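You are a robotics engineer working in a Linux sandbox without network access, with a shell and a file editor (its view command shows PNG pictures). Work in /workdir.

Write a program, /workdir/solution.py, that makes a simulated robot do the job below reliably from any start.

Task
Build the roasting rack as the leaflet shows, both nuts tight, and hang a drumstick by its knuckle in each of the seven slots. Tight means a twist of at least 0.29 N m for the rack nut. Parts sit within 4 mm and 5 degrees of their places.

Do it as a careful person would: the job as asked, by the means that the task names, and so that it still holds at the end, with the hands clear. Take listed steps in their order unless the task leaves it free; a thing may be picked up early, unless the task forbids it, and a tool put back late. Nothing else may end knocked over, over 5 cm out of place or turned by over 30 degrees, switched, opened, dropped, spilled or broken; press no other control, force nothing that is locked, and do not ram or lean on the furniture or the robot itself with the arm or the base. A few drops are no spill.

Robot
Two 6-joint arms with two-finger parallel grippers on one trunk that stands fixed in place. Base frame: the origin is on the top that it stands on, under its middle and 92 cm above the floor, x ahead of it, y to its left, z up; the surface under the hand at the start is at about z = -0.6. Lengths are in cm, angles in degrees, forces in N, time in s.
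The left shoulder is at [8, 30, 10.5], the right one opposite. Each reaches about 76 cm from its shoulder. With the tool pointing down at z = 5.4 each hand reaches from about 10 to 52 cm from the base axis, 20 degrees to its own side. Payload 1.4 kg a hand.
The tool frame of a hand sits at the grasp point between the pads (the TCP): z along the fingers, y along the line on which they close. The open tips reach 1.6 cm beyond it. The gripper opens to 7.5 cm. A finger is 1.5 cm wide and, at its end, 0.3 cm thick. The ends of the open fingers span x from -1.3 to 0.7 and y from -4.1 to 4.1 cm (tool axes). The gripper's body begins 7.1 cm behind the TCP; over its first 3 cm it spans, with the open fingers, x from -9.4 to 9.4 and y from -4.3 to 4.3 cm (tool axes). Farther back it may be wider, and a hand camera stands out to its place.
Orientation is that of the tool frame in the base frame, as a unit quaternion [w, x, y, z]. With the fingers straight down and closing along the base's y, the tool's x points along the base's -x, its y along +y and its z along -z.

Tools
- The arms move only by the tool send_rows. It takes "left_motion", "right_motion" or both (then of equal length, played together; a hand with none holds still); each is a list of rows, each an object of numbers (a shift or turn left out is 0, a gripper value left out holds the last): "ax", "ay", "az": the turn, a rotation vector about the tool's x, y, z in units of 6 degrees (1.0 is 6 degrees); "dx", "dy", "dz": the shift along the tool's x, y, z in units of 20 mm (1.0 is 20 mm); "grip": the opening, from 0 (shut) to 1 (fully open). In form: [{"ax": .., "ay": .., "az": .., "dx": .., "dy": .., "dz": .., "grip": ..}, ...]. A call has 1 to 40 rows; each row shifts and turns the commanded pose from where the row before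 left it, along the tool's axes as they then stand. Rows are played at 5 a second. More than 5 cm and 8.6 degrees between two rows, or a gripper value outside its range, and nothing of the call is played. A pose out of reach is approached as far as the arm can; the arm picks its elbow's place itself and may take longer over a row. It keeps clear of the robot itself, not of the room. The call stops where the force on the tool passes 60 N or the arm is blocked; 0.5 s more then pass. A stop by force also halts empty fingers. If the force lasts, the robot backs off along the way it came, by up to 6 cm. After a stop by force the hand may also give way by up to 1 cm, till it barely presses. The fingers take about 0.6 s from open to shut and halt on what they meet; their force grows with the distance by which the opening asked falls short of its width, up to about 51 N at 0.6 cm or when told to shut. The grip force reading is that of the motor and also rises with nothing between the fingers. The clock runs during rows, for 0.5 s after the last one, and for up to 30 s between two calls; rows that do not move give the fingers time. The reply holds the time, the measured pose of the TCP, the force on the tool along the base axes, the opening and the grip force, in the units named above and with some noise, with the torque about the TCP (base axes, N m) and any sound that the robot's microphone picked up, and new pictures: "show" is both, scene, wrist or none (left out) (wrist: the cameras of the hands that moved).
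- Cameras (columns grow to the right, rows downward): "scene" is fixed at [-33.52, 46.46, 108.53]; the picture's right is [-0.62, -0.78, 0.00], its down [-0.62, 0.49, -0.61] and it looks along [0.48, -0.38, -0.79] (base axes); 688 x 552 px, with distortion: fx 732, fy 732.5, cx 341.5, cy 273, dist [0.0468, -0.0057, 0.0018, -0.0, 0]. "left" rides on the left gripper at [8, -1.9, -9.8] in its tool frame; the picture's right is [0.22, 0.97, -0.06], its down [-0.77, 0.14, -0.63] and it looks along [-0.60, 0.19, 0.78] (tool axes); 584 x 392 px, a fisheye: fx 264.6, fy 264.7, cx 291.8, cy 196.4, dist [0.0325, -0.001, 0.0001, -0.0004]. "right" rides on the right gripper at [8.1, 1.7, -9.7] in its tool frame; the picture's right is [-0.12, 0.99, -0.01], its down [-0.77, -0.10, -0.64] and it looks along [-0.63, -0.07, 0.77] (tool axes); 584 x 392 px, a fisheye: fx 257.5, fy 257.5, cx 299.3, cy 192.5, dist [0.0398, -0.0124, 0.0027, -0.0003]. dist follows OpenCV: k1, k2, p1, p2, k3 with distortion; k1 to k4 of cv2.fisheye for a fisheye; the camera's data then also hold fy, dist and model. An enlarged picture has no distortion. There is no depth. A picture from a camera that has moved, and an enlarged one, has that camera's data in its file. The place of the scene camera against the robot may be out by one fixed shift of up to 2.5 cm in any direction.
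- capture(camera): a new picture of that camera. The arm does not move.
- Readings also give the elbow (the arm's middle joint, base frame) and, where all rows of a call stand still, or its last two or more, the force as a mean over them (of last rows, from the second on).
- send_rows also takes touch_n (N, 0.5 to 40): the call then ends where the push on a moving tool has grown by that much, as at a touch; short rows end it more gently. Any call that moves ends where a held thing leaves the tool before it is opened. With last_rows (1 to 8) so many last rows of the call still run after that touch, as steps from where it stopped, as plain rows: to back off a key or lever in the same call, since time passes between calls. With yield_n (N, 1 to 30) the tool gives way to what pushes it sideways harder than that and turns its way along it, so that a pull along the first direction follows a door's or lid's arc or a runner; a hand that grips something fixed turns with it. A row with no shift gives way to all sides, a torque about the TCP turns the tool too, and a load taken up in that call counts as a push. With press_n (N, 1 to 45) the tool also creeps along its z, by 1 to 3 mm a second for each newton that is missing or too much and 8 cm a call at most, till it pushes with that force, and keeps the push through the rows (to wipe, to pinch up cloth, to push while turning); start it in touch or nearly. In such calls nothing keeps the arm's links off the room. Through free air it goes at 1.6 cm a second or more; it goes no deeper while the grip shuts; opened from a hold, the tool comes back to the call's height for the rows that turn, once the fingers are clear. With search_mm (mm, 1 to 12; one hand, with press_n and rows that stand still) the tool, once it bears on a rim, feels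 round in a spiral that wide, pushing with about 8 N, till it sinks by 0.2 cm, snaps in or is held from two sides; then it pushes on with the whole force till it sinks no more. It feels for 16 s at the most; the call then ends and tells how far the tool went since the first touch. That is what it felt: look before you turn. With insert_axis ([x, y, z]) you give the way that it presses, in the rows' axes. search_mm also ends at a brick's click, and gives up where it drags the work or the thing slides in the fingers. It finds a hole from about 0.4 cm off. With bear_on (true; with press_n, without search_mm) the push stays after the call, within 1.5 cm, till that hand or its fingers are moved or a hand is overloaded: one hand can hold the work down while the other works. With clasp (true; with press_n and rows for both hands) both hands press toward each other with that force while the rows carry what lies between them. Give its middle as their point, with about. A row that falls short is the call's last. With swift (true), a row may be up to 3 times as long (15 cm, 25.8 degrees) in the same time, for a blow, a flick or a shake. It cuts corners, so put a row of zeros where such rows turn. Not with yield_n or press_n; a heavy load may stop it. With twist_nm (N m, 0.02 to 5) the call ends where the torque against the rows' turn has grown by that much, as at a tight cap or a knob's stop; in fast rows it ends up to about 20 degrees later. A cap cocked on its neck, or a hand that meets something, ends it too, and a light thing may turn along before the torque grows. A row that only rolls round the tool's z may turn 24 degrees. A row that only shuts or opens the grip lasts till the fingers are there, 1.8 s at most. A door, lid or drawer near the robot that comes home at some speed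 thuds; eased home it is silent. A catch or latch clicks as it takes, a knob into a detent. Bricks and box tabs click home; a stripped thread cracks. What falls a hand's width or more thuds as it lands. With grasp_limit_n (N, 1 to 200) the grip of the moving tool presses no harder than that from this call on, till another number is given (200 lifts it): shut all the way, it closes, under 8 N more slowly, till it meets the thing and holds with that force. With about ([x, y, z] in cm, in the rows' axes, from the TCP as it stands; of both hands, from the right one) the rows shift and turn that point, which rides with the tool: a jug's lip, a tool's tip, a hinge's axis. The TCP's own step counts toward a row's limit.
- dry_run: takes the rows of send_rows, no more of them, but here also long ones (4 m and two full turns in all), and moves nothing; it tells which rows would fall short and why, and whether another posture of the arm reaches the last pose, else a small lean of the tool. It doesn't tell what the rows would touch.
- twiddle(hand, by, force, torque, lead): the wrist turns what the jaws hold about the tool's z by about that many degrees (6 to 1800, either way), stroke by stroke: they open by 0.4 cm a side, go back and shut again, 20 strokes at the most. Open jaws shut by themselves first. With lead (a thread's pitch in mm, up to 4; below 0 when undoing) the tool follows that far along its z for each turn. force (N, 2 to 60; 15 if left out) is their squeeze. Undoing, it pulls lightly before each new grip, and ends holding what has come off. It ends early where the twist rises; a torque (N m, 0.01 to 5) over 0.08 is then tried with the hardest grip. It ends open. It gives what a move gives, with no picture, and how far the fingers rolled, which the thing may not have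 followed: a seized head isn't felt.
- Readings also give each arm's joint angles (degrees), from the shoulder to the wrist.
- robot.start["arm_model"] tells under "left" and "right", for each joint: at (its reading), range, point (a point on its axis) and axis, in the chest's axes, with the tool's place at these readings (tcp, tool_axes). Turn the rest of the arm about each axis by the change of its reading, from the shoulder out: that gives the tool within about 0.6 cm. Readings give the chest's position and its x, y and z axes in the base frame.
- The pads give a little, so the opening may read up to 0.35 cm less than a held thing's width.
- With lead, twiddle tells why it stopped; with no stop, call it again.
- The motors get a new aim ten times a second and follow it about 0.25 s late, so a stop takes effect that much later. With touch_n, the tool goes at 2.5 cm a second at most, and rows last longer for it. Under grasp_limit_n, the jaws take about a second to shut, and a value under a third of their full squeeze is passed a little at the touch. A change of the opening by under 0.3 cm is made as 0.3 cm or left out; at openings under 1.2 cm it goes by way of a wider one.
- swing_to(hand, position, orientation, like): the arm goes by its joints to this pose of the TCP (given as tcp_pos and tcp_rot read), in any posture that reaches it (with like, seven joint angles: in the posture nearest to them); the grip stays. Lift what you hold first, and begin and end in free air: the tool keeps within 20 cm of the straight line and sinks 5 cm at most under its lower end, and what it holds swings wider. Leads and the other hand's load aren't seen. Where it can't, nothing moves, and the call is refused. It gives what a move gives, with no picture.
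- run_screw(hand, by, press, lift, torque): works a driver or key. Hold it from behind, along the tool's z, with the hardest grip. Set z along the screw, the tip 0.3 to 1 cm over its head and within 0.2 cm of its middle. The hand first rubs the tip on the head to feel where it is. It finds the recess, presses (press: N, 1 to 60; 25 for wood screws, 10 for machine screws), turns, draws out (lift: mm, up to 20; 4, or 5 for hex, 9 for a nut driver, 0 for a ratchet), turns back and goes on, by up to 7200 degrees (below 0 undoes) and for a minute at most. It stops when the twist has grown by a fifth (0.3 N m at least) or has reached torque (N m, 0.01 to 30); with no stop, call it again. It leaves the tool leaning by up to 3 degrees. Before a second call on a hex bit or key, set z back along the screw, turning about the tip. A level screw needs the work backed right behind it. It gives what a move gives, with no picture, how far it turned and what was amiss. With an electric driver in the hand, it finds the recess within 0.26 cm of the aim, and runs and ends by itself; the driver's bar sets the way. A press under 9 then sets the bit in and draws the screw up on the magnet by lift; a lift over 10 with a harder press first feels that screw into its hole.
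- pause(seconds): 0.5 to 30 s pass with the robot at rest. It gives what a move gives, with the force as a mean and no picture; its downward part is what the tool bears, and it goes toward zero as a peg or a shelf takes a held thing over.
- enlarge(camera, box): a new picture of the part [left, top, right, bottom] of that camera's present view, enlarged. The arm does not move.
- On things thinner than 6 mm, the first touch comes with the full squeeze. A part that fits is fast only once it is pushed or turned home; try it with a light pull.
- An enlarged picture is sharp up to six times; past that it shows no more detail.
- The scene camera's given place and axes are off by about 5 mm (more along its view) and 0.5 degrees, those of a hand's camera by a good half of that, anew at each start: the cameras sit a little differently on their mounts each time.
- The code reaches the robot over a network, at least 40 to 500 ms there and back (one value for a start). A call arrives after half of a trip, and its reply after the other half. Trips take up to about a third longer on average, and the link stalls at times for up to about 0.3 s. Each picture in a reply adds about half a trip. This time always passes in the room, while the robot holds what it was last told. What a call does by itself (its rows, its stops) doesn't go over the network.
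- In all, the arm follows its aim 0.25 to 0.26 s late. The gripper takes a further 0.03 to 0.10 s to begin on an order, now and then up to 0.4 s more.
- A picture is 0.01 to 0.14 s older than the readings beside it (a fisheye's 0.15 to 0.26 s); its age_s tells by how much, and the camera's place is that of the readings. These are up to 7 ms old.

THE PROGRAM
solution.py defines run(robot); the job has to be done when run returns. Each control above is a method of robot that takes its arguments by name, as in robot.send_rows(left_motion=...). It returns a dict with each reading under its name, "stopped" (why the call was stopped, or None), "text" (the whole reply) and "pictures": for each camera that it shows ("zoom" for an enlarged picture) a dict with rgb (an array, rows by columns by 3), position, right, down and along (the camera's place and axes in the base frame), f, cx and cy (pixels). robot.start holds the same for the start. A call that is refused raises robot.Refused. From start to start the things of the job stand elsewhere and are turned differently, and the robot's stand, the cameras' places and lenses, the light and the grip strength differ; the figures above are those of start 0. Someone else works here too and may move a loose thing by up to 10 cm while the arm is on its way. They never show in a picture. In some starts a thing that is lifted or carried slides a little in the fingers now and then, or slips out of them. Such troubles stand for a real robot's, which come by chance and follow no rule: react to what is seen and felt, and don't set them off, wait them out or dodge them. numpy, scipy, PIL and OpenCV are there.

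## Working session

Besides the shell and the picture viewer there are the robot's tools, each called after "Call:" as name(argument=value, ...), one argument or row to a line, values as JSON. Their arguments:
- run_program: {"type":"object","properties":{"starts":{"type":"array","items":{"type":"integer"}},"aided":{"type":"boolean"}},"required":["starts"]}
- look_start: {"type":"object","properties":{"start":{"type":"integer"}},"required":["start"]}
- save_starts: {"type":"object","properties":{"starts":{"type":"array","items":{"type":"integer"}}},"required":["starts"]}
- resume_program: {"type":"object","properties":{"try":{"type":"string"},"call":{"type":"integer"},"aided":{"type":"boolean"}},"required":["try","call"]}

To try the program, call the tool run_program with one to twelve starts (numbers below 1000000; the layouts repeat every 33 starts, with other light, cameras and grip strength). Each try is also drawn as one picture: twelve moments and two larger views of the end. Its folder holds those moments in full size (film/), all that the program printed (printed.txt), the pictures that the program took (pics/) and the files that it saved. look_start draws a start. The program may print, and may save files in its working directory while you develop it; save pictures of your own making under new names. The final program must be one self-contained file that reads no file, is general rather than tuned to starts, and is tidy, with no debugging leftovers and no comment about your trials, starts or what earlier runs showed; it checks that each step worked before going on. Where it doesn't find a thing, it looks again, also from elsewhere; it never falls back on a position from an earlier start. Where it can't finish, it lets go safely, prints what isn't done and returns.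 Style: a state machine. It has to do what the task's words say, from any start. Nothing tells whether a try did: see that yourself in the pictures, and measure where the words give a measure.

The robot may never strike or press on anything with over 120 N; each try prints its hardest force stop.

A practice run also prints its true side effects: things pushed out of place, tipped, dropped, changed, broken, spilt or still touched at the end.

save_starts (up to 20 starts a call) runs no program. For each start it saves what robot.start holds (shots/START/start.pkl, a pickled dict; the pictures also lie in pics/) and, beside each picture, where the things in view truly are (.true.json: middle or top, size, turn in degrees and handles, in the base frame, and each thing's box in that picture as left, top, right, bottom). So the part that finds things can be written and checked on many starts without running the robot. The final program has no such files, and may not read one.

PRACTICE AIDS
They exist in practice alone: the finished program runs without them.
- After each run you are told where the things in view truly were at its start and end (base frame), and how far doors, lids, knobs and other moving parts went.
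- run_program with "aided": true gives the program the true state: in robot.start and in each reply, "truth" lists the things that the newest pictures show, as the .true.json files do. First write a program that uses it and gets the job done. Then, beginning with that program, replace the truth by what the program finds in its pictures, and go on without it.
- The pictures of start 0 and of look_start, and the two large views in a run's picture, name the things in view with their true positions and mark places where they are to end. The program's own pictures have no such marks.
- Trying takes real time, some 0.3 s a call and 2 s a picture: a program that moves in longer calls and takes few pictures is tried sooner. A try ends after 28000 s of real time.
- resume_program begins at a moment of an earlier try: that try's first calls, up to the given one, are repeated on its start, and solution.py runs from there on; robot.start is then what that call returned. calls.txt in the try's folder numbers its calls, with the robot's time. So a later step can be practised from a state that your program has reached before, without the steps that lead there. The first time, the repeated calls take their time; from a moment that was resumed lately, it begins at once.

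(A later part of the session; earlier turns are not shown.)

```bash
cd /workdir && ls && wc -l src/*.py
```

```text
b.sh
ba.py
cal.py
dev.py
feas.py
lag.py
lay.py
mont.py
pics
plot.py
runs
sfm.py
shots
solution.py
src
start0
v.py
  179 src/arm.py
  305 src/cam.py
   21 src/cam0.py
   58 src/dv.py
   36 src/e1.py
   27 src/e10.py
   54 src/e11.py
   18 src/e12.py
   54 src/e13.py
   43 src/e2.py
   34 src/e3.py
   41 src/e4.py
   29 src/e5.py
   26 src/e6.py
   31 src/e7.py
   11 src/e8.py
   37 src/e9.py
  171 src/fit.py
  128 src/job.py
  121 src/kin.py
   73 src/plan.py
   16 src/rec.py
  127 src/room.py
 1640 total
```

```bash
cd /workdir && cat src/kin.py src/arm.py
```

```text
import math

import cv2
import numpy as np
from scipy import linalg, ndimage, optimize, spatial
from scipy.spatial.transform import Rotation

# ---------------------------------------------------------------- geometry
X, Y, Z = np.eye(3)
DOWN = np.diag([-1.0, 1.0, -1.0])


def norm(v):
    return np.linalg.norm(v, axis=-1)


def unit(v):
    return np.asarray(v, float) / np.maximum(norm(v), 1e-12)[..., None]


def turn(axis, angle=1.0):
    """Rotation matrices of the rotation vectors axis * angle, in degrees."""
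    w = np.radians(np.asarray(axis, float) * np.asarray(angle, float)[..., None])
    return Rotation.from_rotvec(w.reshape(-1, 3)).as_matrix().reshape(w.shape + (3,))


def turn_of(R):
    return np.degrees(Rotation.from_matrix(R[..., :3, :3]).as_rotvec())


def pose(R=np.eye(3), p=(0, 0, 0)):
    T = np.zeros(np.broadcast_shapes(R.shape[:-2], np.shape(p)[:-1]) + (4, 4))
    T[..., :3, :3], T[..., :3, 3], T[..., 3, 3] = R[..., :3, :3], p, 1
    return T


def inv(T):
    return np.linalg.inv(T)


def apply(T, points):
    return np.asarray(points, float) @ T[:3, :3].T + T[:3, 3]


def shifted(T, d):
    return pose(T, T[..., :3, 3] + d)


def wrap(angle, period=360.0):
    return (angle + period / 2) % period - period / 2


def heading(v):
    return np.degrees(np.arctan2(v[..., 1], v[..., 0]))


def combinations(*values):
    """Every combination of the given values, as one flat array for each."""
    return [a.ravel() for a in np.meshgrid(*values, indexing="ij")]


def line(A, B, step=1.0, step_deg=5.0):
    """Poses from A, which is left out, straight to B."""
    w, d = turn_of(inv(A) @ B), B[:3, 3] - A[:3, 3]
    shares = np.linspace(0, 1, 1 + max(1, math.ceil(norm(d) / step), math.ceil(norm(w) / step_deg)))[1:]
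    return pose(A[:3, :3] @ turn(w, shares), A[:3, 3] + d * shares[:, None])


# -------------------------------------------------------------- kinematics
UPPER, FORE, FORE_RISE = 26.4, math.hypot(24.5, 6.0), math.atan2(6.0, 24.5)
WRIST_DROP, WRIST_TO_TCP = 7.4, np.array([4.4, 0.0, 16.63])
JOINT_AXES = (2, 1, 1, 1, 0, 2)
SIDE = {"left": 1.0, "right": -1.0}
LOW = np.array([-145.0, -50.0, 28.0, -88.0, -88.0, -118.0])
HIGH = np.array([145.0, 115.0, 160.0, 88.0, 88.0, 118.0])


def foot(hand):
    return np.array([6.0, 30.0 * SIDE[hand], 10.5])


def chain(hand, q):
    """Frames at the six joints and the tool, for angles (azimuth, shoulder, elbow, pitch, sway, roll)."""
    angles = np.radians(np.asarray(q) - (0, 0, 90, 90, 0, 0))
    offsets = (foot(hand), (2, 0, 0), (0, 0, UPPER), (24.5, 0, 6), (0, 0, -WRIST_DROP), (0, 0, 0))
    T, frames = np.eye(4), []
    for k, (offset, axis) in enumerate(zip(offsets, JOINT_AXES)):
        step = np.zeros(angles.shape[:-1] + (4, 4)) + pose(p=offset)
        a, b, sine = (axis + 1) % 3, (axis + 2) % 3, np.sin(angles[..., k])
        step[..., a, a] = step[..., b, b] = np.cos(angles[..., k])
        step[..., b, a], step[..., a, b] = sine, -sine
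        T = T @ step
        frames.append(T)
    return frames + [T @ pose(DOWN, DOWN @ WRIST_TO_TCP)]


def forward(hand, q):
    return chain(hand, q)[-1]


def inverse(hand, T):
    """Joint angles for tool poses, whatever the limits; not a number beyond the arm's length."""
    w = T[..., :3, 3] - T[..., :3, :3] @ WRIST_TO_TCP - foot(hand)
    M = turn(Z, -heading(w)) @ T[..., :3, :3] @ DOWN
    pitch = np.arctan2(M[..., 0, 2], M[..., 2, 2])
    sway, roll = -np.arcsin(np.clip(M[..., 1, 2], -1, 1)), np.arctan2(M[..., 1, 0], M[..., 1, 1])
    r, h = norm(w[..., :2]) - 2 + WRIST_DROP * np.sin(pitch), w[..., 2] + WRIST_DROP * np.cos(pitch)
    cosine = (r * r + h * h - UPPER ** 2 - FORE ** 2) / (2 * UPPER * FORE)
    bend = np.arccos(np.where(abs(cosine) < 0.985, cosine, np.nan))
    shoulder, elbow = np.arctan2(r, h) - np.arctan2(FORE * np.sin(bend), UPPER + FORE * cosine), bend + FORE_RISE
    return np.degrees(np.stack([np.radians(heading(w)), shoulder, elbow, pitch + math.pi - shoulder - elbow, sway, roll], -1))


def slack(q):
    """Degrees left to the nearest joint limit; below zero where the angles are out of reach."""
    return np.nan_to_num(np.minimum(q - LOW, HIGH - q).min(-1), nan=-90.0)


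def read_pose(reply, hand):
    w, x, y, z = reply[hand + "_tcp_rot"]
    return pose(Rotation.from_quat([x, y, z, w]).as_matrix(), reply[hand + "_tcp_pos"])


# --------------------------------------------------------------------- arms
class Trouble(Exception):
    """A step did not go as planned."""


FULL_OPENING = 7.5
FRICTION = np.array([0.15, 0.55, 0.52, 0.35, 0.3, 0.27])
SHAKE = np.outer([0, 1, 1, -0.8, -0.8, 0.6, 0.6, -0.45, -0.45, 0.3, 0.3, -0.15, 0], [0.7, 1, -1.3, 0.8, 0.8, 0.9])
FINGER_BALLS = np.array([(x, y, z, r) for y, z, r, xs in (
    (0.15, 1.2, 0.4, (-0.6, 0.3)), (0.45, 0, 0.55, (-1.3, 0.2)), (0.85, -1.5, 0.9, (-2.7, -1.4, -0.1)),
    (1.4, -3.3, 1.4, (-4.4, -2.5, -0.6)), (1.8, -5.3, 1.8, (-7, -4, -1))) for x in xs])
HAND_BALLS = np.array([(*p, 1.9) for p in ring(3.3, 7, (-4.4, 0, -8))] + [(-4.4, 0, z, 3.3) for z in (-10, -14, -18)])
LINK_BALLS = {1: np.array([(0, 0, z, 4.5) for z in (0, 6, 12, 18, 24)]),
              2: np.array([(x, 0, 5.5, 4.2) for x in (2, 8, 14, 20, 24.5)]),
              3: np.array([(0, 0, -6, 4.5), (4, 0, -6, 4.0), (-4, 0, -6, 4.0)])}
WIDE = (0, -0.85), 1.1


def dangle(tool, hold):
    """The pose into which a drumstick swings when its knuckle is held lightly."""
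    y, knuckle = tool[..., :3, 1], (tool @ hold @ (0, 0, KNUCKLE_MIDDLE, 1))[..., :3]
    x = unit(np.cross(y, Z))
    return pose(np.stack([x, y, np.cross(x, y)], -1), knuckle - KNUCKLE_MIDDLE * np.cross(x, y))


class Arm:
    """One arm. Its joint angles are those of the motors; its poses are the true ones."""

    def __init__(self, robot, hand, calibration):
        self.robot, self.hand, self.calibration = robot, hand, calibration
        self.lens, self.reply = robot.start["pictures"][hand], robot.start
        self.aim = self.sent = self.q
        self.span, self.squeeze, self.sag, self.play = FULL_OPENING, 200, np.zeros(6), np.zeros(6)
        self.load = self.hold = self.wide = None

    @property
    def q(self):
        return inverse(self.hand, read_pose(self.reply, self.hand))

    @property
    def opening(self):
        return self.reply[self.hand + "_opening"]

    @property
    def force(self):
        return np.array(self.reply.get(self.hand + "_mean force") or self.reply[self.hand + "_wrist_force"])

    @property
    def torque(self):
        return np.array(self.reply[self.hand + "_ft_torque"])

    def tool(self, q=None):
        """The tool's pose at these angles, or where it stands."""
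        q = self.q if q is None else q
        true = q + self.calibration.offset(self.hand, q) + self.play
        return shifted(forward(self.hand, true), self.calibration.stand(self.hand))

    def angles(self, poses):
        q = inverse(self.hand, shifted(poses, -self.calibration.stand(self.hand))) - self.play
        return q - self.calibration.offset(self.hand, q - self.calibration.offset(self.hand, q))

    def nearest(self, poses, give=15):
        """Joint angles along poses; at a joint's limit the tool keeps its place and turns by up to so many degrees."""
        def misfit(q, target):
            off = inv(target) @ self.tool(q)
            return np.r_[60 * off[:3, 3], turn_of(off) * (1.4, 1, 1)]

        path = np.vstack([np.clip(self.aim, LOW, HIGH), self.angles(poses)])
        for k in np.nonzero(slack(path[1:]) < 0)[0]:
            fit = optimize.least_squares(misfit, path[k], bounds=(LOW, HIGH), args=(poses[k],), ftol=1e-3, max_nfev=25)
            if norm(fit.fun) > give:
                raise Trouble("a pose is out of reach")
            path[k + 1] = fit.x
        return path[1:]

    def balls(self, q, span=None):
        """Centres and radii of balls that cover the fingers (tips first), the hand, its load and the links."""
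        finger = FINGER_BALLS + (0, (max(self.span, self.opening) if span is None else span) / 2, 0, 0)
        eye = self.calibration.camera(self.hand)[:3, 3]
        hand = [np.stack([finger, finger * (1, -1, 1, 1)], 1).reshape(-1, 4), HAND_BALLS,
                np.c_[np.linspace(eye + (0.8, 0, -0.7), (2, 0, -12.5), 3), [1.6, 1.4, 1.4]]]
        if self.load:
            hand.append(np.c_[apply(self.hold, self.load.balls[:, :3]), self.load.balls[:, 3]])
        frames, groups = chain(self.hand, q + self.calibration.offset(self.hand, q)), {6: np.vstack(hand), **LINK_BALLS}
        centres = [g[:, :3] @ frames[k][..., :3, :3].swapaxes(-1, -2) + frames[k][..., None, :3, 3] for k, g in groups.items()]
        radii = [g[:, 3] for g in groups.values()]
        if self.load and self.load.kind == "drumstick":
            hanging = dangle(frames[6], self.hold)
            centres.append(self.load.balls[:, :3] @ hanging[..., :3, :3].swapaxes(-1, -2) + hanging[..., None, :3, 3])
            radii.append(self.load.balls[:, 3])
        return np.concatenate(centres, -2) + self.calibration.stand(self.hand), np.concatenate(radii)

    def send(self, path, span=None, lead=0.0, swift=False):
        """Play a row for each of these joint angles, led by so many degrees; the first row sets the fingers' span."""
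        orders = np.vstack([self.sent, np.clip(path + self.sag + lead, LOW - 1.5, HIGH + 1.5)])
        poses, longest = forward(self.hand, orders), np.array([4.8, 8.3]) * (3 if swift else 1)
        poses = np.concatenate([poses[:1]] + [line(a, b, *longest) for a, b in zip(poses, poses[1:])])
        steps = inv(poses[:-1]) @ poses[1:]
        rows = [dict(zip(("ax", "ay", "az", "dx", "dy", "dz"), map(float, r)))
                for r in np.c_[turn_of(steps) / 6, steps[:, :3, 3] / 2]]
        if span is not None:
            self.span, rows[0]["grip"] = span, float(np.clip(span / FULL_OPENING, 0, 1))
        self.wide = None
        for first in range(0, len(rows), 40):
            self.reply = self.robot.send_rows(swift=swift, grasp_limit_n=self.squeeze,
                                              **{self.hand + "_motion": rows[first:first + 40]})
            if self.reply["stopped"]:
                why = self.reply["stopped"]
                self.aim = self.sent = self.q
                raise Trouble(why)
        self.aim, self.sent = np.array(path[-1]), orders[-1]

    def wait(self, rows=2):
        self.send([self.aim] * rows, lead=self.sent - self.aim - self.sag)

    def grip(self, span, squeeze=200):
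        self.squeeze = squeeze
        self.send([self.aim], span, self.sent - self.aim - self.sag)

    def sweep(self, way, speed=4.0):
        """Go through joint angles, starting and ending each stretch softly; speed in cm a row."""
        corners, path = np.vstack([self.aim, way]), []
        for a, b in zip(corners, corners[1:]):
            poses = forward(self.hand, np.linspace(a, b, 9))
            steps = inv(poses[:-1]) @ poses[1:]
            length = np.maximum(norm(steps[:, :3, 3]), norm(turn_of(steps)) / 1.8).sum()
            pace = np.minimum(np.arange(1, math.ceil(length / speed) + 3), 3.0)
            pace = np.cumsum(np.minimum(pace, pace[::-1]))
            path.append(a + np.outer(pace / pace[-1], b - a))
        self.play = np.zeros(6)
        self.send(np.vstack(path))

    def follow(self, poses, swift=False, give=15):
        """Go through poses, each joint led by what its friction holds it back."""
        path = self.nearest(np.asarray(poses), give)
        moved = path - np.vstack([[self.q] * 3, path])[:-3]
        self.send(path, lead=FRICTION * np.tanh(moved / 0.15), swift=swift)

    def slide(self, target, step=1.0, give=15):
        self.follow(line(self.tool(self.aim), target, step), give=give)

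    def creep(self, target, points=(0, 0, 0), within=0.08, tries=4):
        """Work against sag and friction until the readings put these points of the tool on the target."""
        for _ in range(tries):
            if norm((apply(self.tool(), points) - apply(target, points)) * (1, 1, 0.6)).max() < within:
                break
            self.follow([target])
            self.sag = np.clip(self.sag + 0.4 * (self.aim - self.q), -1, 1)

    def settle(self):
        """Shake the joints' friction out; what is then left between order and reading is the sag."""
        self.send([self.aim] * len(SHAKE), lead=SHAKE)
        self.sag = self.sent - self.q

    def picture(self, centre, half):
        reply = self.robot.enlarge(camera=self.hand, box=zoom_box(self.lens, centre, half))
        return self.calibration.view(reply["pictures"]["zoom"], self.hand, self.opening)

    def glance(self):
        """A wide picture from where the hand stands; it also tells the joints' play."""
        if self.wide is None:
            self.wide = self.picture(*WIDE)
            self.calibration.locate(self.wide)
            self.play = self.wide.play
        return self.wide

    def look(self, points, margin=1.0):
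        """A picture that is enlarged on these points."""
        wide = self.glance()
        seen = apply(inv(wide.T), np.reshape(points, (-1, 3)))
        depth = np.maximum(seen[:, 2:], 0.45 * norm(seen)[:, None])
        lo, hi = ((seen[:, :2] - margin) / depth).min(0), ((seen[:, :2] + margin) / depth).max(0)
        hi[1] = max(hi[1], 2 * WIDE[0][1] - lo[1])
        view = self.picture((lo + hi) / 2, np.clip((hi - lo).max() / 2, 0.25, 1.4))
        self.calibration.place(view, wide.play)
        view.doubt = wide.doubt
        return view
```

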